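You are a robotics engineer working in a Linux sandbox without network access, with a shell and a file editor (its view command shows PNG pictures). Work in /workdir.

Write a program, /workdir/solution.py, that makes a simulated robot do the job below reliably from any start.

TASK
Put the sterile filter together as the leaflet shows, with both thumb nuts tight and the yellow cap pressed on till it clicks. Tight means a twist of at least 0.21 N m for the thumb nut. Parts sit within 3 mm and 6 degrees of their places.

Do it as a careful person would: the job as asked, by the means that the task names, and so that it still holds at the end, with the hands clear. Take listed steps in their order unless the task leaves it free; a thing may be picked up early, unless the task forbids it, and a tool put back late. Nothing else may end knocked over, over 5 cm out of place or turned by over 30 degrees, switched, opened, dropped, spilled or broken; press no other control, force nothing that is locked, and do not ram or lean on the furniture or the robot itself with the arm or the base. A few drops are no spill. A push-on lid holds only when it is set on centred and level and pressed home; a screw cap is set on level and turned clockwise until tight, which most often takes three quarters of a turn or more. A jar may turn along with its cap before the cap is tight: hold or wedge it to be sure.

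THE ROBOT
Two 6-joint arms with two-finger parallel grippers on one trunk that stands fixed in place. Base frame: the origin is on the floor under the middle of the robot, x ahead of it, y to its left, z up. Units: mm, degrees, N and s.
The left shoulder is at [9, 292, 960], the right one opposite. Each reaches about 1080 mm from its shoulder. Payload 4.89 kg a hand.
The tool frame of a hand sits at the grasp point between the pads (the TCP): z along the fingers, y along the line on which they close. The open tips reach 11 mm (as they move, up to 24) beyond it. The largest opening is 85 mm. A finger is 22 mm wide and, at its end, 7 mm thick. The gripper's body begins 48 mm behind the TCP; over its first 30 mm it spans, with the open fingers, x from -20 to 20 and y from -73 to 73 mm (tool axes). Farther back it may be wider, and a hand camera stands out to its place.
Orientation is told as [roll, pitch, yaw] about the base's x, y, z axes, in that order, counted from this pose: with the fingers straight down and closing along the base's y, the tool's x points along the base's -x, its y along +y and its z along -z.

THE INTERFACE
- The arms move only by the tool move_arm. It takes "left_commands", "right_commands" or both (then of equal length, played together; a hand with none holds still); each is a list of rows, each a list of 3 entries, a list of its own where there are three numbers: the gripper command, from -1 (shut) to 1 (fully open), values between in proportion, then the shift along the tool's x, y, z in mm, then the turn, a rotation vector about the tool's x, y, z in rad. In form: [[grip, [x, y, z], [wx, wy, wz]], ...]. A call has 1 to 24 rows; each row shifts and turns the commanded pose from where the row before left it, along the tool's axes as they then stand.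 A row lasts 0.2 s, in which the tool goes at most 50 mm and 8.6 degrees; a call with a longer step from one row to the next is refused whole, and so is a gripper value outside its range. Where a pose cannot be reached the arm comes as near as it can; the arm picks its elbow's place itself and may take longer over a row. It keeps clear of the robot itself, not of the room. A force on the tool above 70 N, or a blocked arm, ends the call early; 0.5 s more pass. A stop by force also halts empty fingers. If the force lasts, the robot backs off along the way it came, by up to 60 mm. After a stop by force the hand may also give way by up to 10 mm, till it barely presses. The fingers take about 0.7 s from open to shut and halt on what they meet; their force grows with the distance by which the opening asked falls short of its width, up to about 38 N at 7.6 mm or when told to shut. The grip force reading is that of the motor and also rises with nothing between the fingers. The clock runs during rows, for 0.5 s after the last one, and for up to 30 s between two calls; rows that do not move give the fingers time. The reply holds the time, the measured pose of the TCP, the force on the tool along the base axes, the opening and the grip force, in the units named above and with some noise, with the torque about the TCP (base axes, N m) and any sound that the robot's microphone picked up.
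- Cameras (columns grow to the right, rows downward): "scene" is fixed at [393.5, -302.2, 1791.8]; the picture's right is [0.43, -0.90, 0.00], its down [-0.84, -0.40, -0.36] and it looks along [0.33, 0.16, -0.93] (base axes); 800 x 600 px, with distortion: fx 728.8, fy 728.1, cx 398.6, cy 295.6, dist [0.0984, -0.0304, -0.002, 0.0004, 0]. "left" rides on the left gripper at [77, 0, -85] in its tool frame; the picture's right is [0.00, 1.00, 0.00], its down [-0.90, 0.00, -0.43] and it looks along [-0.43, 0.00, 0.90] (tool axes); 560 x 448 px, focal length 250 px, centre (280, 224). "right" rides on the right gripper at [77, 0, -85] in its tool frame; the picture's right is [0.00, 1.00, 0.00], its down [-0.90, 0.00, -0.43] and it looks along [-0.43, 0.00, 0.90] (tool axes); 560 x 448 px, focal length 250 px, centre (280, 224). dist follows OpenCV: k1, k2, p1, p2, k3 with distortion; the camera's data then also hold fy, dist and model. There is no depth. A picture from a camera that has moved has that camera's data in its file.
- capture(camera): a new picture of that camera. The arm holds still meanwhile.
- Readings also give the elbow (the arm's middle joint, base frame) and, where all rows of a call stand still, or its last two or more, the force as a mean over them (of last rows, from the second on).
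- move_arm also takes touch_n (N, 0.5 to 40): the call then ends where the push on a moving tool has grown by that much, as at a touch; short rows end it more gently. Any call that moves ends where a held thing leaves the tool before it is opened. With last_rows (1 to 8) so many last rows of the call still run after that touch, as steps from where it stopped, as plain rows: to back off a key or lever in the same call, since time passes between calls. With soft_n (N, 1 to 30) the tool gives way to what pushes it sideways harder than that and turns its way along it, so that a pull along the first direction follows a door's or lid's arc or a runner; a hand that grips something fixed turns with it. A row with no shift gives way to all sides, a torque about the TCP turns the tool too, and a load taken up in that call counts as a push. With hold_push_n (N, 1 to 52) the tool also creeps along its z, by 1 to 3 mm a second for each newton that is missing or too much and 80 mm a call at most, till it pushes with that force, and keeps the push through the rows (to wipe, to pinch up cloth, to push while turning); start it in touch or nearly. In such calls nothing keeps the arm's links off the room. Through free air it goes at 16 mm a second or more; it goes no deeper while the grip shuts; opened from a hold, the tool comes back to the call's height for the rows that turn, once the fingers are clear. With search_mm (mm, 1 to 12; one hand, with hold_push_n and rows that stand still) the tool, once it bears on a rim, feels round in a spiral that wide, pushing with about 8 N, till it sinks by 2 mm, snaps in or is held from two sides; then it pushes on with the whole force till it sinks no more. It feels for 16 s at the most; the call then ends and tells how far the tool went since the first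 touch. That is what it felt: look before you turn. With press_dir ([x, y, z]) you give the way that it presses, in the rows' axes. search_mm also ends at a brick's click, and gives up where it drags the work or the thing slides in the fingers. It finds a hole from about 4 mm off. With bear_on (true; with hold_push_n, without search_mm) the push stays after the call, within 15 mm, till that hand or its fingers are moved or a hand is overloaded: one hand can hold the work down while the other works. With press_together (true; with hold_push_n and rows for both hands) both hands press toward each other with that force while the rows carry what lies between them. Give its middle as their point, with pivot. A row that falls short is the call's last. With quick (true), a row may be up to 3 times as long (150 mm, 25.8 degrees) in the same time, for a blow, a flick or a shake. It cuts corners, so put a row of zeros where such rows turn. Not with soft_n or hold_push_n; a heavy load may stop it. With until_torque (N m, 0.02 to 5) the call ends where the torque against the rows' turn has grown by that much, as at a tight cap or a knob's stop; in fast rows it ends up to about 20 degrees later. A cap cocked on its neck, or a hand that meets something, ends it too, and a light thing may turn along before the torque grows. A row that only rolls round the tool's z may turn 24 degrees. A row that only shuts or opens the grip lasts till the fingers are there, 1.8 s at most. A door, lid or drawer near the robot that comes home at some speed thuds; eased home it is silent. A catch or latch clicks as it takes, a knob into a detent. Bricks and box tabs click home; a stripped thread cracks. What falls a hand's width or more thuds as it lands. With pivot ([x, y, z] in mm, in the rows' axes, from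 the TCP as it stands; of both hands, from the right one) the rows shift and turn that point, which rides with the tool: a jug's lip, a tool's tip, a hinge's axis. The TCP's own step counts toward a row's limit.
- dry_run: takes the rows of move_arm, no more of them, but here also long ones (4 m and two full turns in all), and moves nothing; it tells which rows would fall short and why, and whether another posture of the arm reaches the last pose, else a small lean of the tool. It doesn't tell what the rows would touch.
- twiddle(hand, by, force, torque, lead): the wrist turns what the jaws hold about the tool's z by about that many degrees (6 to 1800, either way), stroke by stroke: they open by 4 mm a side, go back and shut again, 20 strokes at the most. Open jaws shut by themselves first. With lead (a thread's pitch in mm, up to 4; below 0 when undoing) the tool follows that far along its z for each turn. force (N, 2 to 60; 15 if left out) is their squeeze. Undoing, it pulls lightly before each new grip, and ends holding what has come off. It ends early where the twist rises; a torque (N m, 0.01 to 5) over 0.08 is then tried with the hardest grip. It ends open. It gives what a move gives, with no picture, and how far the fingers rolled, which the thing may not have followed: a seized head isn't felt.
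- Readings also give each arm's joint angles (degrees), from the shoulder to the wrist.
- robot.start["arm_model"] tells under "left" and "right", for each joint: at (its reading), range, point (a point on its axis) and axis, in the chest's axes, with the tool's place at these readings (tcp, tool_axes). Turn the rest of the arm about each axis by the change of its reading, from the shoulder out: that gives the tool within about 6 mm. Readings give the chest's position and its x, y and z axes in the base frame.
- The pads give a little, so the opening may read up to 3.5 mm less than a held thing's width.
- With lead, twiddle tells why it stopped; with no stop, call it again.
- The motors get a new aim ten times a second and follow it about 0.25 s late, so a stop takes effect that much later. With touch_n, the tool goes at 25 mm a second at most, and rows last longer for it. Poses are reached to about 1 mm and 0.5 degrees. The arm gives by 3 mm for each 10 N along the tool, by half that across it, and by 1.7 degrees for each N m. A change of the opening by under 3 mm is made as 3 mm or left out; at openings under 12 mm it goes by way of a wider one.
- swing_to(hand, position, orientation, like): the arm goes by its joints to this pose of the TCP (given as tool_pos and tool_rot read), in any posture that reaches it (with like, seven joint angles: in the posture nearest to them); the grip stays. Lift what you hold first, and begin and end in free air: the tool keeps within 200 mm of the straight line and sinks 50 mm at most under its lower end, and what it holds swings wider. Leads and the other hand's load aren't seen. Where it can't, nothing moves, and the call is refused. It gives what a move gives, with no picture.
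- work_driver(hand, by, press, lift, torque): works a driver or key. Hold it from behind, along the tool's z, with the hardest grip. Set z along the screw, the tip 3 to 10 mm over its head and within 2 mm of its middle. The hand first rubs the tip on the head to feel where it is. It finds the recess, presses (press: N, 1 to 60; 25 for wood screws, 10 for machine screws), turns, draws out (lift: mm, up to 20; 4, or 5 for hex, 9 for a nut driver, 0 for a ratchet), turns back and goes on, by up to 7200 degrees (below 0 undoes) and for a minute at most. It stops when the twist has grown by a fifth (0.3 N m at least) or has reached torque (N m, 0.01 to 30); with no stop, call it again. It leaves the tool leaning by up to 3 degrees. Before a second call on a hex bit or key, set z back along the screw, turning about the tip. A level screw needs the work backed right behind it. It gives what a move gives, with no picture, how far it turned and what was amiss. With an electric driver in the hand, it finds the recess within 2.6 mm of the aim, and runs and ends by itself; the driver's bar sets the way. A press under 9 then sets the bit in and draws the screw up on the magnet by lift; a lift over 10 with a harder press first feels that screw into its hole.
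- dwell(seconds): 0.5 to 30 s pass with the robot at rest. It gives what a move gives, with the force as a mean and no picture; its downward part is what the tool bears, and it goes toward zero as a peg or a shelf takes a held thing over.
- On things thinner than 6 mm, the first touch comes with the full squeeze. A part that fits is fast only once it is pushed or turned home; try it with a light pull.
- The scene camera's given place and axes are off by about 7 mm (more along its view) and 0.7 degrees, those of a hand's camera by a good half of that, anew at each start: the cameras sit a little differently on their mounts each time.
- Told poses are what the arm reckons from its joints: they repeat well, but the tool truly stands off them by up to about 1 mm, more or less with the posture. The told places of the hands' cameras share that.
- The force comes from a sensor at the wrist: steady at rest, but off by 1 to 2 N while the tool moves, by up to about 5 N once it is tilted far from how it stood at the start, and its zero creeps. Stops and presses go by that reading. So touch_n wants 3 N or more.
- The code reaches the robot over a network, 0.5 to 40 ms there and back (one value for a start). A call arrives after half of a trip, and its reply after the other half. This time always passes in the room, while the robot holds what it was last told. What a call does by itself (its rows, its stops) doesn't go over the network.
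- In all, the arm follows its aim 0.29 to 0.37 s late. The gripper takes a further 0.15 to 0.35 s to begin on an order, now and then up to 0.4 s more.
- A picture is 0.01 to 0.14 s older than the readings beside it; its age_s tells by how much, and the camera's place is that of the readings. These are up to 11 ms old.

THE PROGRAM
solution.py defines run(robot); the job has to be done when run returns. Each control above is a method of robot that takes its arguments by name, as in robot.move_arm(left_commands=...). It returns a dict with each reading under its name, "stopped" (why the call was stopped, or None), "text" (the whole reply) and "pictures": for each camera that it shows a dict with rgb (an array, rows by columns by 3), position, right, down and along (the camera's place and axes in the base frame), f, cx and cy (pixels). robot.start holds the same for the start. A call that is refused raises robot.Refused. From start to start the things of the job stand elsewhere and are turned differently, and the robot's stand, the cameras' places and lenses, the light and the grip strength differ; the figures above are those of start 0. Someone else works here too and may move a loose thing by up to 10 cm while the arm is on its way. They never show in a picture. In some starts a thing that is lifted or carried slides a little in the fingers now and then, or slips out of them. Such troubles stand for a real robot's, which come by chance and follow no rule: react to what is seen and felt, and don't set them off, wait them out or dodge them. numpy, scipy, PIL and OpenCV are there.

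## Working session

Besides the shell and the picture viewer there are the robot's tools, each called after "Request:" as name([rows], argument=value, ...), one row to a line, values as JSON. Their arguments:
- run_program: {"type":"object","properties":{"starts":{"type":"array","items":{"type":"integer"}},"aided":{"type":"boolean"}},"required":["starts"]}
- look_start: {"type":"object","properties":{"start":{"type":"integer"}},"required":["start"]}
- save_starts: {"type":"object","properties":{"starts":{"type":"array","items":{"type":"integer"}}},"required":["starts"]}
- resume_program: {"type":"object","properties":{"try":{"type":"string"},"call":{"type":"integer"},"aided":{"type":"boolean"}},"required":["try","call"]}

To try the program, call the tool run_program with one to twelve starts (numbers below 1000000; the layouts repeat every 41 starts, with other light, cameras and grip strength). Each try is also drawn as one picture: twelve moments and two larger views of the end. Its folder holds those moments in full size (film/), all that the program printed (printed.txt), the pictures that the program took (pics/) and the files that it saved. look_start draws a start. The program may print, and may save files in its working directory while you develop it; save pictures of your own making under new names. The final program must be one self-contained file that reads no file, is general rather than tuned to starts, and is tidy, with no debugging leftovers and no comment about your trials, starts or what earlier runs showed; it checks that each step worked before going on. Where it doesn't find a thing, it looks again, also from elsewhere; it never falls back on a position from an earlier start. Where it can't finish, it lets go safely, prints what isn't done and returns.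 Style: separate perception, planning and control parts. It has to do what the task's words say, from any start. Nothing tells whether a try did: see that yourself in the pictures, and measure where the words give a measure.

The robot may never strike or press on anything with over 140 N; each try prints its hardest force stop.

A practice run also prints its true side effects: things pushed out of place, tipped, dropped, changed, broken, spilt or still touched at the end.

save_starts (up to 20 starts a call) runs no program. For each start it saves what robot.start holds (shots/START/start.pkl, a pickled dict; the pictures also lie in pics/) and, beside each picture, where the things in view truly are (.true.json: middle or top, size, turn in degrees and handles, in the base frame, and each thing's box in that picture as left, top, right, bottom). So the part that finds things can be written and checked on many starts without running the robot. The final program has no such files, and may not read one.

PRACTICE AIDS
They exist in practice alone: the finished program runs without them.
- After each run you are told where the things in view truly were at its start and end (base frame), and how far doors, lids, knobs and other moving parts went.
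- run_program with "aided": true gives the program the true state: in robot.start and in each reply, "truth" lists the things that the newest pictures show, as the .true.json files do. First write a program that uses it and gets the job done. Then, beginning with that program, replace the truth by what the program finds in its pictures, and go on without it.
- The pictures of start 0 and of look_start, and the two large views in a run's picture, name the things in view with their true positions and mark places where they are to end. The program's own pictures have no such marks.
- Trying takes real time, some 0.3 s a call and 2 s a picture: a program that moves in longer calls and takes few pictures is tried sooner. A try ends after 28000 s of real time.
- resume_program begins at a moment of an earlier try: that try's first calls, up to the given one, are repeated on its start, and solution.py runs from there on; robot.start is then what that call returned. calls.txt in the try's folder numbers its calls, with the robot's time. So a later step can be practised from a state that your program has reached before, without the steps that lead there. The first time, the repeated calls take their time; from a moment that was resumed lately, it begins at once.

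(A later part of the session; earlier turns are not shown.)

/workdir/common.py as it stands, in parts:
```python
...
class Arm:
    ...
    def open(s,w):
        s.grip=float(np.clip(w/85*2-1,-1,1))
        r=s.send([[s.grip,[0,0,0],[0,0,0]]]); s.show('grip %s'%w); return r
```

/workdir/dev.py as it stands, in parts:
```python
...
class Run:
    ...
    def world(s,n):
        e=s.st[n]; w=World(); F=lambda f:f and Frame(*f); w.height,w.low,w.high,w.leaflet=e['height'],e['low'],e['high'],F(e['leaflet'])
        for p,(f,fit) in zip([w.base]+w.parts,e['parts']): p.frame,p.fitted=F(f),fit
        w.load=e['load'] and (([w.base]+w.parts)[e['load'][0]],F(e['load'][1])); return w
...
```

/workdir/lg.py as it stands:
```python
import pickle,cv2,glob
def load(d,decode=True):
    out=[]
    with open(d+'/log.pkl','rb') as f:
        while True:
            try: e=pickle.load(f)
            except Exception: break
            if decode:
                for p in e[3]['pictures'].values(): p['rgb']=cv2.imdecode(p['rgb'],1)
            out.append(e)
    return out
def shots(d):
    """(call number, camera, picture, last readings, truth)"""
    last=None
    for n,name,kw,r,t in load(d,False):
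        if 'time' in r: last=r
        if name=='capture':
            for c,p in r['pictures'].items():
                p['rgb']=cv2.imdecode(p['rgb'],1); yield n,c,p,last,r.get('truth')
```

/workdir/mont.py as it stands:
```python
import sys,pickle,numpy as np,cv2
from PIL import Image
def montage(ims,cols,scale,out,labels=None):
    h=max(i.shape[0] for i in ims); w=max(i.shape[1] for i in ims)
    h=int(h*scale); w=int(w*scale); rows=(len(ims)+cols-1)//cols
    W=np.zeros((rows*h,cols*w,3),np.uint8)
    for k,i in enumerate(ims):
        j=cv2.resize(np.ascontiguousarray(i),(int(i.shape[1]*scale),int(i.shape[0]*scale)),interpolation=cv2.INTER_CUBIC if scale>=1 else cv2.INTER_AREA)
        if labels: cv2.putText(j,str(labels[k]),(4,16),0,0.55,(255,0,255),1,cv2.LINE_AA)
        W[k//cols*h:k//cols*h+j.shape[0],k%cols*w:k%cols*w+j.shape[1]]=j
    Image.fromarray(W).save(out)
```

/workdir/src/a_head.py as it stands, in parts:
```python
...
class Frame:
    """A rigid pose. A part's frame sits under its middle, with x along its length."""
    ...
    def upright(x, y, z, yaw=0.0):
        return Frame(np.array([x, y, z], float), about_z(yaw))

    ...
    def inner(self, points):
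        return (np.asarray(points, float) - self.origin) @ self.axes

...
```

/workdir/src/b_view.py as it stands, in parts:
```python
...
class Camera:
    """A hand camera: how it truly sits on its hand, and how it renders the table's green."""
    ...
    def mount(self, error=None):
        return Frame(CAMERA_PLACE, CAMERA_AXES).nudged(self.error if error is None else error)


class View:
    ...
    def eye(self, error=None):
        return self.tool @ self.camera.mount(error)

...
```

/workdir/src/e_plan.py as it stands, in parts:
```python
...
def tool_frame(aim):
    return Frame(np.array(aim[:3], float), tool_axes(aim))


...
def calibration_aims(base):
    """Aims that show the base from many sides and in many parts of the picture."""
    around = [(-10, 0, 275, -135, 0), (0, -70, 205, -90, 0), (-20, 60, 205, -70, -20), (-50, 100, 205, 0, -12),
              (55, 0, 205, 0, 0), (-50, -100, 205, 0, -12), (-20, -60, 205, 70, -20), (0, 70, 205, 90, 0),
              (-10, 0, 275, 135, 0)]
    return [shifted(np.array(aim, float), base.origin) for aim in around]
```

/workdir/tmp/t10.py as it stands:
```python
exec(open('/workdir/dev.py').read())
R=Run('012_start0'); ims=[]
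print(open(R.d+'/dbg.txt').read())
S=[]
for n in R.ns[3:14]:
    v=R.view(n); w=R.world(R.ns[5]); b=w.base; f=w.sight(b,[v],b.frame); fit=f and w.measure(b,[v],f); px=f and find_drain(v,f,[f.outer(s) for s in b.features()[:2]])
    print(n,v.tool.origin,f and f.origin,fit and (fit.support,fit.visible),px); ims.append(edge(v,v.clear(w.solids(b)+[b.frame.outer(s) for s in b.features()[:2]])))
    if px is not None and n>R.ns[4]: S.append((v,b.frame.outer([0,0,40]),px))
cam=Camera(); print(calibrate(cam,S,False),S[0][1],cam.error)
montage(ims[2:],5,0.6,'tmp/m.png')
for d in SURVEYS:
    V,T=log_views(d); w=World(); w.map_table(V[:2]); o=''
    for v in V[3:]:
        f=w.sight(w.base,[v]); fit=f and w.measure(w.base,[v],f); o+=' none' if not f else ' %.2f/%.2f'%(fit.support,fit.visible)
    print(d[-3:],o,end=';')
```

View /workdir/tmp/m.png

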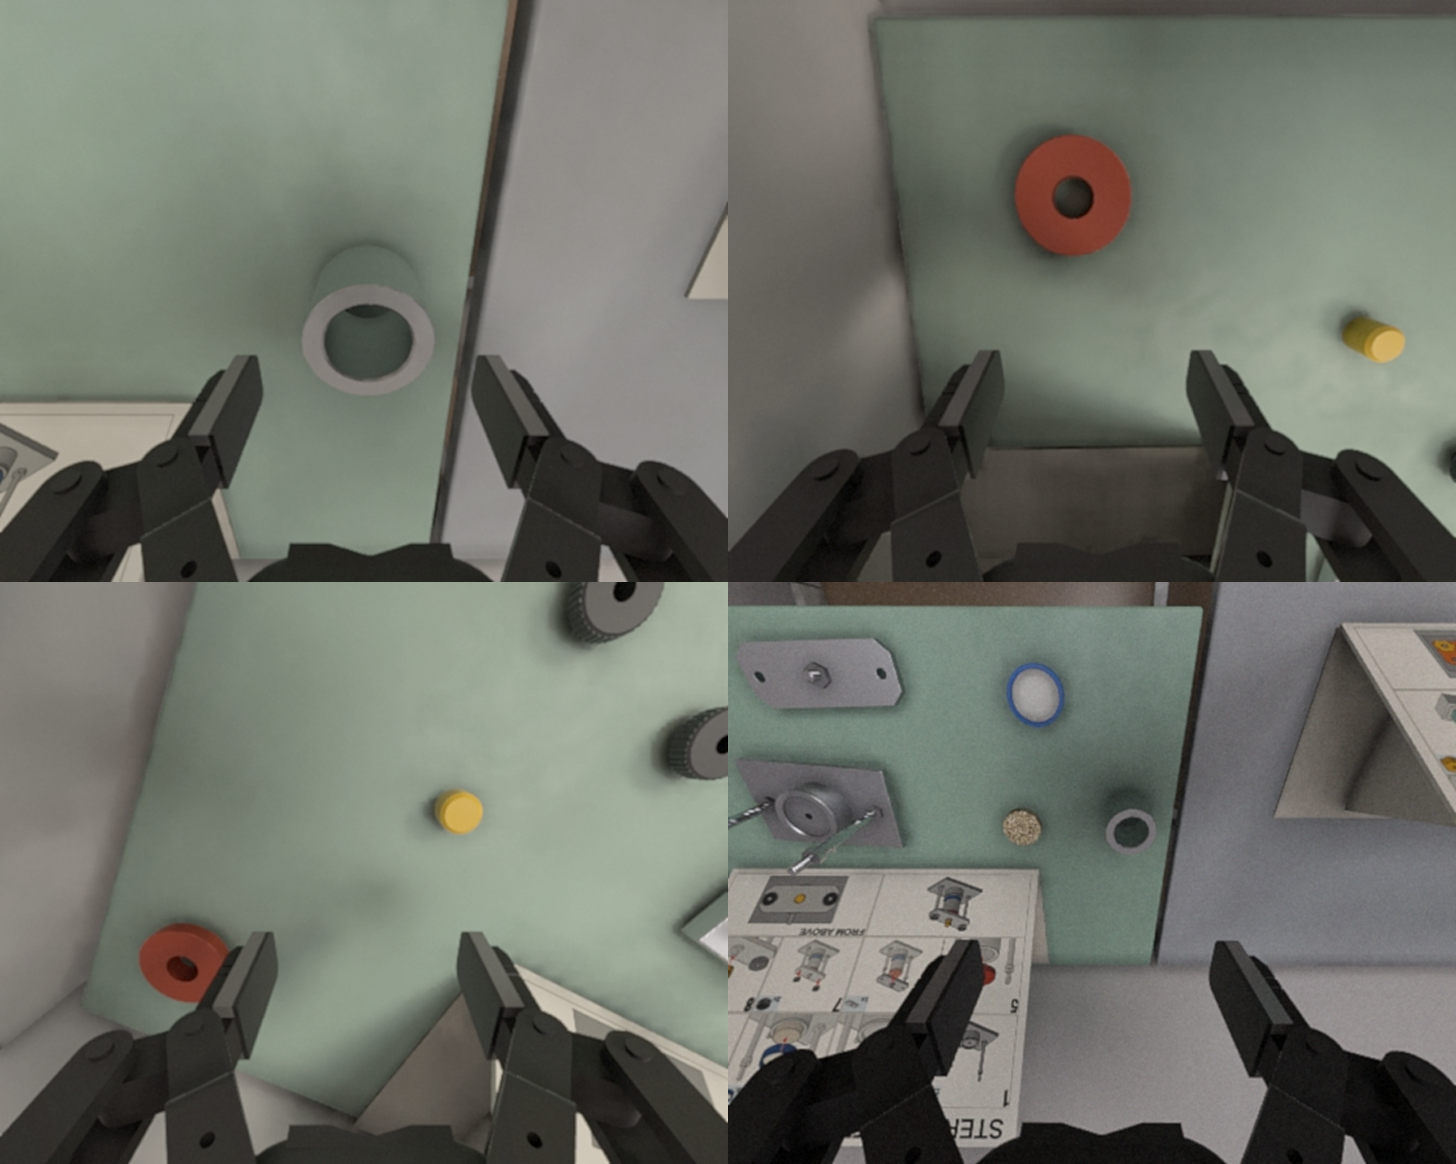

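```bash
cd /workdir && python3 - <<'E'
s=open('tmp/t10.py').read()
s=s.replace("for n in R.ns[3:14]:","ns=[n for n in R.ns if R.st[n]['parts'][0][0] is not None]\nfor n in ns[:9]:").replace("R.world(R.ns[5])","R.world(ns[0])").replace("ims[2:],5,0.6","ims,5,0.55")
open('tmp/t10.py','w').write(s)
E
python3 tmp/t10.py | sed 's/np.float64//g'
```

```text
#107 Not done: the camera could not be calibrated

25 [ 739.6 -198.7 1014.9] [ 747.31 -198.35  740.  ] ((1.0), (0.8)) [283.64 167.25]
27 [ 748.5 -269.1  944.4] [ 749.55 -198.99  740.  ] ((1.0), (0.8307692307692308)) [281.24 113.93]
29 [ 729.2 -138.9  944.8] [ 750.76 -198.65  740.  ] ((1.0), (0.7615384615384615)) [279.9  187.32]
31 [699.6 -99.6 945.2] [ 750.78 -194.63  740.  ] ((1.0), (0.6923076923076923)) [192.81 201.35]
33 [ 804.6 -199.2  944.8] [ 752.2  -194.88  740.  ] ((1.0), (0.8076923076923077)) [284.05 133.77]
35 [ 699.7 -298.8  945.1] [ 751.18 -195.28  740.  ] ((1.0), (0.7076923076923077)) [375.58 200.96]
37 [ 729.1 -259.1  945.4] [ 749.2  -191.86  740.  ] ((1.0), (0.6846153846153846)) None
39 [ 749.1 -128.1  944.9] [ 747.99 -191.9   740.  ] ((1.0), (0.8153846153846154)) [281.09 120.85]
41 [ 739.4 -199.  1015. ] [ 745.92 -193.94  740.  ] ((1.0), (0.7307692307692307)) [273.85 170.55]
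(array([-0.53,  3.35, -0.44]), array([0.03, 0.08, 0.11, 0.07, 0.07, 0.03, 0.03, 0.05])) [ 749.35 -198.89  780.  ] [-0.16 -2.33 -1.23  0.16 -0.12 -0.03]
rt1  1.00/0.63 1.00/0.79;t10  1.00/0.70 1.00/0.62;t13  1.00/0.75 1.00/0.64;t15  1.00/0.68 1.00/0.58;rt3  1.00/0.73 1.00/0.69;rt6  1.00/0.68 1.00/0.60;t41  1.00/0.71 1.00/0.62;t43  1.00/0.68 1.00/0.60;t48  1.00/0.68 1.00/0.62;t55  1.00/0.56 1.00/0.47;t58  1.00/0.68 1.00/0.57;t60  1.00/0.69 1.00/0.62;t61  1.00/0.69 1.00/0.60;t63  1.00/0.66 1.00/0.82;t64  1.00/0.69 1.00/0.65;t66  1.00/0.72 1.00/0.64;t67  1.00/0.72 1.00/0.61;t69  1.00/0.68 1.00/0.59;
```

```bash
cd /workdir && cat > tmp/t11.py <<'E'
exec(open('/workdir/dev.py').read())
B=Frame.upright(0,0,0,-90)
def px(aim,x,P): 
    l=(tool_frame(aim)@Camera().mount(x[:6])).inner(P); return 250*l[:2]/l[2]
def fom(aims,name):
    f=lambda x:np.concatenate([px(np.array(a,float),x,np.array([0,0,40])+x[6:]) for a in aims])
    J=np.array([(f(e*1e-3)-f(e*0))/1e-3 for e in np.eye(9)]).T; C=np.linalg.inv(J.T@J/0.1**2+np.diag(1/np.repeat([4,.4,20],3)**2)); o=[]
    for z in (83,25):
        look=np.array([0,0,z,0,0.]); g=lambda x,d:px(look,x,np.array([d[0],d[1],10+x[8]]))
        A=np.array([(g(e*1e-3,[0,0])-g(e*0,[0,0]))/1e-3 for e in np.eye(9)]).T; D=np.array([(g(np.zeros(9),e*1e-3)-g(np.zeros(9),e*0))/1e-3 for e in np.eye(2)]).T; M=np.linalg.solve(D,A); o.append(np.sqrt(np.diag(M@C@M.T)))
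    print(name,np.sqrt(np.diag(C)),*o)
A=calibration_aims(B); fom(A,'now')
far=[(-60,-150,305,0,-8),(-60,40,305,0,-8)]; close=[(0,0,110,-50,0),(0,0,110,130,0)]
fom(A+far,'far'); fom(A+close,'close'); fom(A+far+close,'both')
fom(A+far+close+[(-40,0,110,0,-30)],'both+tilt')
fom([A[i] for i in (0,1,3,4,5,7,8)]+far+close,'less')
fom([A[i] for i in (0,1,3,4,5,7,8)]+far+[(0,0,110,-50,0),(0,0,110,50,0)],'less2')
E
python3 tmp/t11.py
```

```text
now [0.32 0.52 0.37 0.09 0.06 0.04 0.04 0.04 0.3 ] [0.22 0.14] [0.35 0.21]
far [0.21 0.33 0.35 0.05 0.04 0.03 0.04 0.04 0.29] [0.15 0.1 ] [0.23 0.14]
close [0.13 0.16 0.34 0.04 0.03 0.03 0.03 0.03 0.27] [0.05 0.04] [0.08 0.07]
both [0.11 0.15 0.31 0.03 0.02 0.03 0.03 0.03 0.27] [0.05 0.04] [0.08 0.06]
both+tilt [0.1  0.14 0.23 0.03 0.02 0.03 0.03 0.03 0.18] [0.05 0.04] [0.08 0.05]
less [0.11 0.2  0.49 0.03 0.02 0.03 0.03 0.03 0.48] [0.05 0.04] [0.08 0.06]
less2 [0.11 0.19 0.49 0.03 0.02 0.03 0.04 0.03 0.48] [0.05 0.05] [0.09 0.07]
```

```bash
cd /workdir && ls -la && wc -l src/*.py && cat build.sh && cat src/a_head.py src/b_view.py
```

```text
total 176
drwxr-xr-x  9 agent agent  4096 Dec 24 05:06 .
drwxr-xr-x 22 root  root   4096 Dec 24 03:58 ..
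drwxr-xr-x  2 agent agent  4096 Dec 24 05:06 __pycache__
-rwxr-xr-x  1 agent agent   118 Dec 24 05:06 build.sh
-rw-r--r--  1 agent agent  2083 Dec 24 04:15 cal0.py
-rw-r--r--  1 agent agent   979 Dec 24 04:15 cal1.py
-rw-r--r--  1 agent agent  1863 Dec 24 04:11 common.py
-rw-r--r--  1 agent agent  5474 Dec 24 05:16 dev.py
-rw-r--r--  1 agent agent  1673 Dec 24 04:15 dims.py
-rw-r--r--  1 agent agent  1814 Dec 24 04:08 e1.py
-rw-r--r--  1 agent agent  1979 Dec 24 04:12 e2.py
-rw-r--r--  1 agent agent  3350 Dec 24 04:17 e3.py
-rw-r--r--  1 agent agent  3393 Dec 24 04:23 e4.py
-rw-r--r--  1 agent agent  1435 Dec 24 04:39 e5.py
-rw-r--r--  1 agent agent   618 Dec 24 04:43 e6.py
-rw-r--r--  1 agent agent   657 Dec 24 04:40 lg.py
-rw-r--r--  1 agent agent   656 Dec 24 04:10 mont.py
-rw-r--r--  1 agent agent  1613 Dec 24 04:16 ortho.py
drwxr-xr-x  2 agent agent  4096 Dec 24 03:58 pics
-rw-r--r--  1 agent agent   303 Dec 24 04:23 pp.sh
-rw-r--r--  1 agent agent  1891 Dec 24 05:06 recorder.py
drwxr-xr-x 31 agent agent  4096 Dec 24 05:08 runs
drwxr-xr-x 32 agent agent  4096 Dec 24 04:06 shots
-rw-r--r--  1 agent agent 64913 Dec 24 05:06 solution.py
drwxr-xr-x  2 agent agent  4096 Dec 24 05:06 src
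drwxr-xr-x  3 agent agent  4096 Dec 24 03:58 start0
-rw-r--r--  1 agent agent   431 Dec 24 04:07 tl.py
drwxr-xr-x  2 agent agent  4096 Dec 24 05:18 tmp
  117 src/a_head.py
  136 src/b_view.py
  217 src/c_find.py
  103 src/d_world.py
  324 src/e_plan.py
  111 src/f_control.py
  306 src/g_job.py
 1314 total
#!/bin/sh
cd /workdir; cat src/*.py recorder.py > solution.py; python3 -m py_compile solution.py && wc -l solution.py
"""Puts the sterile filter together.

Perception turns hand-camera pictures into poses, planning finds grasps and
collision-free ways, control moves the arms, and the job strings the steps together.
Units are mm, degrees, N and N m; heights of the filter count from the table top.
"""
import heapq
import itertools
from dataclasses import dataclass, field

import cv2
import numpy as np
from scipy import ndimage
from scipy.optimize import least_squares
from scipy.spatial import ConvexHull
from scipy.spatial.transform import Rotation


# ======================================================================================
# Dimensions
# ======================================================================================

@dataclass(frozen=True)
class Kind:
    """The shape and look of a part, and where it is seated."""
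    name: str
    width: float        # across the fingers; the diameter of a round part
    length: float
    height: float       # of the main body
    colour: str
    seat: float         # height of its underside in the finished filter

    @property
    def is_round(self):
        return self.length == self.width


BASE = Kind("base", 100, 160, 14, "metal", 0)
DISC = Kind("support disc", 46, 46, 14, "beige", 40)
RING = Kind("membrane ring", 56, 56, 14, "blue", 48)
BARREL = Kind("barrel", 56, 56, 55, "metal", 57)
SEAL = Kind("seal", 54, 54, 14, "red", 109)
PLATE = Kind("head plate", 56, 148, 10, "metal", 123)
NUT = Kind("thumb nut", 30, 30, 16, "black", 133)
CAP = Kind("cap", 20, 20, 18, "yellow", 139)
ORDER = (DISC, RING, BARREL, SEAL, PLATE, NUT, NUT, CAP)

CUP_RADIUS, CUP_HEIGHT = 31.0, 43.0
DRAIN_RADIUS, DRAIN_HEIGHT = 3.5, 40.0
STUD_OFFSET, STUD_HEIGHT, COLLAR_RADIUS = 60.0, 147.0, 8.0
PLATE_CHAMFER, PLATE_HOLE_RADIUS, NIPPLE_HEIGHT = 12.0, 4.75, 28.0
THREAD_PITCH, THREAD_START = 1.25, 140.0
LEAFLET_WIDTH, LEAFLET_DEPTH, LEAFLET_HEIGHT, LEAFLET_LEAN = 420.0, 193.0, 265.0, 135.0
BENCH_HEIGHT = 740.0    # the standard height; the true one is measured with the camera

CAMERA_PLACE = np.array([77.0, 0.0, -83.6])
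CAMERA_AXES = np.array([[0, -0.90259, -0.4305], [1, 0, 0], [0, -0.4305, 0.90259]])
UP = np.array([0.0, 0.0, 1.0])


class Trouble(Exception):
    """A step did not work."""


def about_z(degrees):
    c, s = np.cos(np.radians(degrees)), np.sin(np.radians(degrees))
    return np.array([[c, -s, 0], [s, c, 0], [0, 0, 1]])


def wrapped(degrees, period=360):
    return (degrees + period / 2) % period - period / 2


def fingertip_reach(opening):
    """How far the fingertips stand out beyond the TCP at this opening."""
    return np.sqrt(57.15 ** 2 - (opening / 2 - 5) ** 2) - 32.85


def box_corners(xs, ys, zs):
    return np.array(list(itertools.product(xs, ys, zs)), float)


def circle(radius, height, count=48):
    angles = np.arange(count) * 2 * np.pi / count
    return np.c_[radius * np.cos(angles), radius * np.sin(angles), np.full(count, height)]


@dataclass
class Frame:
    """A rigid pose. A part's frame sits under its middle, with x along its length."""
    origin: np.ndarray
    axes: np.ndarray = field(default_factory=lambda: np.eye(3))

    @staticmethod
    def upright(x, y, z, yaw=0.0):
        return Frame(np.array([x, y, z], float), about_z(yaw))

    @property
    def yaw(self):
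        return np.degrees(np.arctan2(self.axes[1, 0], self.axes[0, 0]))

    def outer(self, points):
        return np.asarray(points, float) @ self.axes.T + self.origin

    def inner(self, points):
        return (np.asarray(points, float) - self.origin) @ self.axes

    def inverse(self):
        return Frame(-self.origin @ self.axes, self.axes.T)

    def __matmul__(self, other):
        return Frame(self.outer(other.origin), self.axes @ other.axes)

    def nudged(self, step):
        """Shifted by step[:3] and turned by step[3:], both in its own axes."""
        turn = Rotation.from_rotvec(np.radians(step[3:])).as_matrix()
        return self @ Frame(np.asarray(step[:3], float), turn)


# ======================================================================================
# Perception
# ======================================================================================

TABLE_GREENNESS = 0.12  # by how much the table is greener than grey, in log colour


def ramp(value, zero, one):
    return np.clip((value - zero) / (one - zero), 0, 1)


def sample(image, pixels):
    return ndimage.map_coordinates(image, [pixels[..., 1], pixels[..., 0]], order=1, mode="constant")


class Camera:
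    """A hand camera: how it truly sits on its hand, and how it renders the table's green."""

    def __init__(self):
        self.error = np.zeros(6)
        self.calibrated = False
        self.table_hue = None

    def mount(self, error=None):
        return Frame(CAMERA_PLACE, CAMERA_AXES).nudged(self.error if error is None else error)


class View:
    """A picture from a hand camera, with its geometry and colour maps."""

    def __init__(self, camera, picture, tcp, opening):
        self.camera, self.opening = camera, opening
        self.rgb = np.asarray(picture["rgb"])
        self.focal, self.centre = picture["f"], np.array([picture["cx"], picture["cy"]])
        told = np.array([picture["right"], picture["down"], picture["along"]]).T
        axes = Rotation.from_matrix(told @ CAMERA_AXES.T).as_matrix()
        self.tool = Frame(np.array(tcp, float), axes)
        self._read_colours()

    def eye(self, error=None):
        return self.tool @ self.camera.mount(error)

    def project(self, points, error=None):
        local = self.eye(error).inner(points)
        return self.centre + self.focal * local[..., :2] / np.maximum(local[..., 2:], 1.0)

    def scale(self, point):
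        """Pixels per mm at a point."""
        return self.focal / max(self.eye().inner(point)[2], 1.0)

    def clear(self, solids=()):
        """1 where neither the hand nor any of these convex solids is in the picture."""
        hand = [self.tool.outer(box) for box in hand_boxes(self.opening)]
        return self._outside(hand, 2 if self.camera.calibrated else 12) * self._outside(solids, 2)

    def _outside(self, solids, margin):
        mask = np.ones(self.rgb.shape[:2], np.uint8)
        for corners in solids:
            pixels = np.clip(self.project(corners), -20000, 20000)
            cv2.fillConvexPoly(mask, cv2.convexHull(pixels.round().astype(np.int32)), 0)
        return np.float32(cv2.erode(mask, np.ones((3, 3)), iterations=margin))

    def from_above(self, images, grid, height):
        """The images as they fall on a grid of (x, y) places at this height."""
        pixels = self.project(np.dstack([grid, np.full(grid.shape[:2], height)]))
        pixels = np.clip(pixels, -9, 9999).astype(np.float32)
        return [cv2.remap(image, pixels, None, cv2.INTER_LINEAR) for image in images]

    def _read_colours(self):
        """Greenness, warmth and brightness against the table's, which takes out the colour cast."""
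        red, green, blue = cv2.split(np.log(cv2.GaussianBlur(self.rgb.astype(np.float32), (0, 0), 1) + 8))
        hue = np.dstack([green - (red + blue) / 2, red - blue])
        light = (red + green + blue) / 3
        hues = hue[self.clear() > 0][::7]
        table = self.camera.table_hue
        if table is None:
            table = np.median(hues[abs(hues[:, 0] - np.percentile(hues[:, 0], 91)) < 0.02], axis=0)
        for _ in range(3):
            alike = (abs(hues - table) < (0.04, 0.08)).all(axis=1)
            if alike.mean() > 0.03:
                table = np.median(hues[alike], axis=0)
        if self.camera.table_hue is None:
            self.camera.table_hue = table
        self.table_hue = table
        self.greenness, self.warmth = cv2.split(hue - table)
        weight = cv2.resize(self.likeness("green"), None, fx=0.125, fy=0.125, interpolation=cv2.INTER_AREA) ** 4
        coarse = cv2.resize(light, weight.shape[::-1], interpolation=cv2.INTER_AREA)
        overall = (weight * coarse).sum() / (weight.sum() + 1e-6)
        nearby = ((cv2.GaussianBlur(weight * coarse, (0, 0), 3) + 0.01 * overall)
                  / (cv2.GaussianBlur(weight, (0, 0), 3) + 0.01))
        self.table_light = cv2.resize(nearby, light.shape[::-1])
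        self.brightness = light - self.table_light

    def likeness(self, colour):
        """How much each pixel is of this colour, from 0 to 1."""
        greenness, warmth = self.greenness, self.warmth
        if colour == "green":
            return ramp(greenness, -0.09, -0.035) * ramp(greenness, 0.25, 0.15) * ramp(abs(warmth), 0.24, 0.14)
        if colour == "metal":
            return ramp(greenness, -0.035, -0.09) * ramp(abs(warmth), 0.24, 0.14) * ramp(self.brightness, -0.8, -0.55)
        if colour == "black":
            return ramp(greenness, -0.02, -0.07) * ramp(abs(warmth), 0.4, 0.25) * ramp(self.brightness, -0.4, -0.7)
        if colour == "beige":
            return (ramp(warmth, 0.12, 0.24) * ramp(warmth, 0.8, 0.6) * ramp(greenness, -0.2, -0.12)
                    * ramp(self.brightness, -0.7, -0.4))
        if colour == "blue":
            return ramp(warmth, -0.12, -0.3)
        if colour == "red":
            return ramp(warmth, 0.5, 0.8) * ramp(greenness, -0.2, -0.32)
        return ramp(warmth, 0.6, 0.9) * ramp(greenness, -0.08, 0.04)

    def contrast(self, colour):
        """A map that drops by about 1 across the outline of a thing of this colour.

        It is linear in the pixel values, so blur does not shift the outline.
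        """
        cast, warm = self.table_hue[0] - TABLE_GREENNESS, self.table_hue[1] / 2 + 0.01
        mix = {"metal": (4.2, -8.4, 4.2), "black": (-0.55, -0.55, -0.55), "beige": (3.5, -1.5, -2),
               "blue": (-0.5, -1, 1.5), "red": (1.2, -1.2, 0), "yellow": (0.8, 0, -0.8)}[colour]
        balanced = np.float32(mix * np.exp([-warm, -cast, warm]))
        return ((self.rgb + np.float32(8)) @ balanced) * np.exp(-self.table_light)


def hand_boxes(opening):
    """Convex solids, in the tool frame, that cover the hand as its own camera sees it."""
    tip, half = fingertip_reach(opening), opening / 2
    boxes = [box_corners((-20, 20), (-32, 32), (-85, -52))]
    for side in (-1, 1):
        pad = box_corners((-11, 11), (side * half, side * (half + 8)), (tip - 38, tip))
        back = box_corners((-11, 11), (side * (half + 15),), (tip - 38, tip - 8))
        knuckle = box_corners((-15, 15), (side * half, side * (half + 31)), (tip - 60, tip - 40))
        root = box_corners((-20, 20), (side * 4, side * 60), (-85,))
        boxes += [np.r_[pad, back], np.r_[knuckle, root]]
    return boxes
```

```bash
cd /workdir && cat src/c_find.py
```

```text
def polygon(kind):
    """The corners of a part as seen from above, counter-clockwise."""
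    if kind.is_round:
        return circle(kind.width / 2, 0, 16)[:, :2]
    x, y = kind.length / 2, kind.width / 2
    cut = PLATE_CHAMFER if kind is PLATE else 0
    half = [(x, y - cut), (x - cut, y), (cut - x, y), (-x, y - cut)] if cut else [(x, y), (-x, y)]
    return np.r_[half, -np.array(half)]


def prism(corners, low, high):
    return np.r_[np.c_[corners, np.full(len(corners), low)], np.c_[corners, np.full(len(corners), high)]]


def post(radius, low, high, x=0.0):
    return prism(circle(radius, 0, 12)[:, :2] + (x, 0), low, high)


def plan_grid(low, high, step):
    xs, ys = (np.arange(low[i], high[i] + step, step) for i in (0, 1))
    return np.dstack(np.meshgrid(xs, ys, indexing="ij"))


def depth_outside(kind, points):
    """How far points in a part's frame lie outside its footprint; below 0 inside it."""
    if kind.is_round:
        return np.hypot(points[..., 0], points[..., 1]) - kind.width / 2
    return box_distance(abs(points[..., :2]) - (kind.length / 2, kind.width / 2))


def box_distance(excess):
    """The distance from a box, given by how much a point exceeds it along each axis."""
    return np.linalg.norm(np.maximum(excess, 0), axis=-1) + np.minimum(excess.max(axis=-1), 0)


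def mean_under(image, seen, stencil, least_seen):
    """The mean of the seen part of an image under a stencil, at each place."""
    stencil = np.float32(stencil / stencil.sum())
    total, share = (cv2.filter2D(layer, -1, stencil, borderType=cv2.BORDER_CONSTANT) for layer in (image * seen, seen))
    return total / np.maximum(share, least_seen)


def spot(view, kind, low, high, underside, hidden=()):
    """Likely places of an upright part between two corners (x, y), as (score, frame), best first."""
    step = 2.0 if kind.is_round else 3.0
    grid = plan_grid(np.subtract(low, kind.length), np.add(high, kind.length), step)
    green = view.likeness("green")
    own = 1 - green if kind is BASE else view.likeness(kind.colour)
    height = underside + kind.height * (1 if kind.colour == "metal" else 0.55)
    own, green, seen = view.from_above([own, green, view.clear(hidden)], grid, height)
    if kind is RING:
        own = cv2.dilate(own, np.ones((3, 3)))
    span = step * np.ceil((np.hypot(kind.length, kind.width) / 2 + 16) / step)
    around = plan_grid((-span, -span), (span, span), step)
    yaws = [0] if kind.is_round else range(0, 180, 4)
    scores = []
    for yaw in yaws:
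        outside = depth_outside(kind, around @ about_z(yaw)[:2, :2])
        body, border = outside < -1, (outside > 2) & (outside < 13)
        if kind in (RING, BARREL):
            body, border = body & (outside > -8), border | (outside < -13)
        match = mean_under(own, seen, body, 0.7) - mean_under(own, seen, border, 0.4)
        scores.append(match * ramp(mean_under(green, seen, border, 0.4), -0.2, 0.4))
    best, turn = np.max(scores, axis=0), np.argmax(scores, axis=0)
    peaks = (best == ndimage.maximum_filter(best, int(kind.width / step))) & (best > 0.45)
    peaks &= ((grid >= low) & (grid <= high)).all(axis=2)
    found = [(best[i, j], Frame.upright(*grid[i, j], underside, yaws[turn[i, j]])) for i, j in np.argwhere(peaks)]
    return sorted(found, key=lambda item: -item[0])


# The rims that make a part's outline, as (inset from its footprint, height): the top one, and the
# lower one that shows on the near side or, of the barrel, the bore. The edges are rounded.
RIMS = {BASE: [(0, 14)], PLATE: [(-0.4, 9.4)], BARREL: [(-0.2, 54.3), (9.1, 53.8)],
        DISC: [(0.2, 13.7), (0.7, 0.9)], RING: [(0.2, 14), (1, 0.6)], SEAL: [(0.5, 13), (1.4, 2.8)],
        NUT: [(0, 14.5), (0, 6.4)], CAP: [(0.7, 16.3), (0.5, 0.5)]}


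def outline(kind, eye):
    """Points on a part's outline and the way out of it there, in the part's frame.

    Upright metal faces mirror the table, so metal parts show only the outline of their top.
    """
    if kind.is_round:
        normals = circle(1, 0)
        edge = normals * kind.width / 2
    else:
        corners = np.c_[polygon(kind), np.zeros(len(polygon(kind)))]
        edge, normals = [], []
        for a, b in zip(corners, np.roll(corners, -1, axis=0)):
            length = np.linalg.norm(b - a)
            for share in np.linspace(4, length - 4, int(length / 4)) / length:
                edge.append(a + (b - a) * share)
                normals.append(np.cross(b - a, UP) / length)
        edge, normals = np.array(edge), np.array(normals)
    rims = [edge - inset * normals + height * UP for inset, height in RIMS[kind]]
    if kind is BARREL:
        return np.concatenate(rims), np.r_[normals, -normals]
    near_side = ((eye - edge) * normals).sum(axis=1, keepdims=True) > 0
    return np.where(near_side, rims[-1], rims[0]), normals


@dataclass
class Fit:
    frame: Frame
    support: float      # the share of the visible outline that lies on an edge in the picture
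    visible: float      # the share of the outline that is visible
    doubt: np.ndarray   # the standard error of each fitted quantity


def fit_outline(views, kind, frame, hidden=(), free=None, reach=6.0, stiffness=0.02):
    """Moves a part's frame along the free axes of Frame.nudged till its outline lies on the edges."""
    free = free or ((0, 1) if kind.is_round else (0, 1, 5))
    moves = np.eye(6)[list(free)]
    layers = [(view, cv2.GaussianBlur(view.contrast(kind.colour), (0, 0), 0.7), view.clear(hidden)) for view in views]
    total = np.zeros(len(free))
    finest = 1.5 if views[0].camera.calibrated else 4.0
    for window in np.geomspace(reach, finest, 5).tolist() + [finest] * 3:
        slopes, offsets, weights, seen = (np.concatenate(column) for column in zip(
            *(edge_offsets(*layer, kind, frame, moves, window) for layer in layers)))
        weights = weights / (1 + (2 * offsets / window) ** 2)
        normal = slopes.T @ (slopes * weights[:, None]) + np.eye(len(free)) * stiffness
        step = np.linalg.solve(normal, slopes.T @ (weights * offsets) * 1.3 - stiffness * total)
        total += step
        frame = frame.nudged(step @ moves)
    support = ((weights > 0.3) & (abs(offsets) < 0.6 * finest)).sum() / max(seen.sum(), 1)
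    return Fit(frame, support, seen.mean(), np.sqrt(np.diag(np.linalg.inv(normal))))


def edge_offsets(view, contrast, clear, kind, frame, moves, window):
    """For each outline point: its pixel shift per move, the way to the edge, the edge's strength, its visibility."""
    points, normals = outline(kind, frame.inner(view.eye().origin))
    pixels = view.project(frame.outer(points))
    along = view.project(frame.outer(points + 0.1 * np.cross(UP, normals))) - pixels
    along /= np.linalg.norm(along, axis=1, keepdims=True) + 1e-9
    out = along[:, ::-1] * (-1, 1)
    steps = np.arange(-np.ceil(2.5 * window), np.ceil(2.5 * window) + 0.1, 0.5)
    lines = pixels[:, None] + steps[:, None] * out[:, None]
    profile = np.mean([sample(contrast, lines + side * along[:, None]) for side in (-2, -1, 0, 1, 2)], axis=0)
    middles = (steps[1:] + steps[:-1]) / 2
    drop = np.maximum(-np.diff(profile), 0)
    near = np.exp(-0.5 * (middles / window) ** 2)
    offsets = (drop ** 2 * near) @ middles / ((drop ** 2) @ near + 1e-9)
    seen = np.all([sample(clear, pixels + side * out) > 0.99 for side in (-3, 0, 3)], axis=0)
    strength = ramp(-np.diff(profile) @ near, 0.12, 0.45) * seen
    slopes = [((view.project(frame.nudged(0.1 * move).outer(points)) - pixels) * out).sum(axis=1) / 0.1
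              for move in moves]
    return np.array(slopes).T, offsets, strength, seen


def leaflet_corners(frame):
    profile = [(0, 0), (LEAFLET_LEAN, LEAFLET_HEIGHT), (LEAFLET_DEPTH, 0)]
    return frame.outer([(x, side * LEAFLET_WIDTH / 2, z) for x, z in profile for side in (-1, 1)])


def find_table(views, height):
    """The table's two corners (x, y) and the frame under the middle of the leaflet's front edge."""
    step = 4.0
    grid = plan_grid((300, -1000), (1500, 600), step)
    layers = [view.from_above([view.likeness("green") * view.clear()], grid, height)[0] for view in views]
    green = cv2.morphologyEx(np.uint8(np.max(layers, axis=0) > 0.6), cv2.MORPH_OPEN, np.ones((3, 3)))
    count, labels, stats, _ = cv2.connectedComponentsWithStats(green)
    if count < 2 or stats[1:, cv2.CC_STAT_AREA].max() * step ** 2 < 300 ** 2:
        raise Trouble("the green table is not in view")
    green = np.float32(labels == 1 + stats[1:, cv2.CC_STAT_AREA].argmax())
    rows, columns = (np.flatnonzero(green.sum(axis=axis) * step > 70) for axis in (1, 0))
    low, high = grid[rows[0], columns[0]], grid[rows[-1], columns[-1]]

    on_table = np.float32(((grid >= low) & (grid <= high)).all(axis=2))
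    around = plan_grid((-280, -280), (280, 280), step)
    best = (0.5, None)
    for yaw in range(-30, 31, 2):
        local = around @ about_z(yaw)[:2, :2]
        outside = box_distance(abs(local - (30, 0)) - (30, LEAFLET_WIDTH / 2))
        border = (outside > 0) & (outside < 16) & (local[..., 0] < 60)
        body = (outside < 0) & (outside > -16)
        score = (mean_under(green, on_table, border, 0.8) - mean_under(green, on_table, body, 0.8)) * on_table
        if score.max() > best[0]:
            best = (score.max(), Frame.upright(*grid.reshape(-1, 2)[score.argmax()], height, yaw))
    return low, high, best[1]


def find_drain(view, base, hidden):
    """The pixel of the dark drain hole in the middle of the base's cup, or None."""
    expected = base.outer([0, 0, DRAIN_HEIGHT])
    grid = plan_grid(expected[:2] - 12, expected[:2] + 12, 0.25)
    grey, seen = view.from_above([view.rgb.mean(axis=2, dtype=np.float32), view.clear(hidden)], grid, expected[2])
    if seen.min() < 0.99:
        return None
    centre = grid.reshape(-1, 2)[(cv2.GaussianBlur(grey, (0, 0), 7) - cv2.GaussianBlur(grey, (0, 0), 18)).argmin()]
    for _ in range(3):
        radius = np.linalg.norm(grid - centre, axis=2)
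        floor, hole = np.median(grey[abs(radius - DRAIN_RADIUS - 3) < 1]), np.median(grey[radius < 1.5])
        if hole > 0.8 * floor:
            return None
        darkness = ramp((floor - grey) / (floor - hole), 0.3, 0.75) * (radius < DRAIN_RADIUS + 2.5)
        centre = np.tensordot(darkness, grid) / darkness.sum()
    return view.project([*centre, expected[2]])


def calibrate(camera, sightings, points_known):
    """Sets the camera's mounting error from (view, point, pixel) sightings.

    Returns how far the points truly lie from where they were thought, and each miss in pixels.
    """
    spread = np.repeat([4.0, 0.4, 0.01 if points_known else 20.0], 3)
    noise = 0.6 if points_known else 0.2

    def residuals(values):
        misses = [view.project(point + values[6:], values[:6]) - pixel for view, point, pixel in sightings]
        return np.r_[np.ravel(misses) / noise, values / spread]

    solution = least_squares(residuals, np.zeros(9), x_scale=spread)
    solution = least_squares(residuals, solution.x, x_scale=spread, loss="cauchy", f_scale=2.5)
    camera.error, camera.calibrated = solution.x[:6], True
    return solution.x[6:], np.linalg.norm(solution.fun[:-9].reshape(-1, 2), axis=1) * noise
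```

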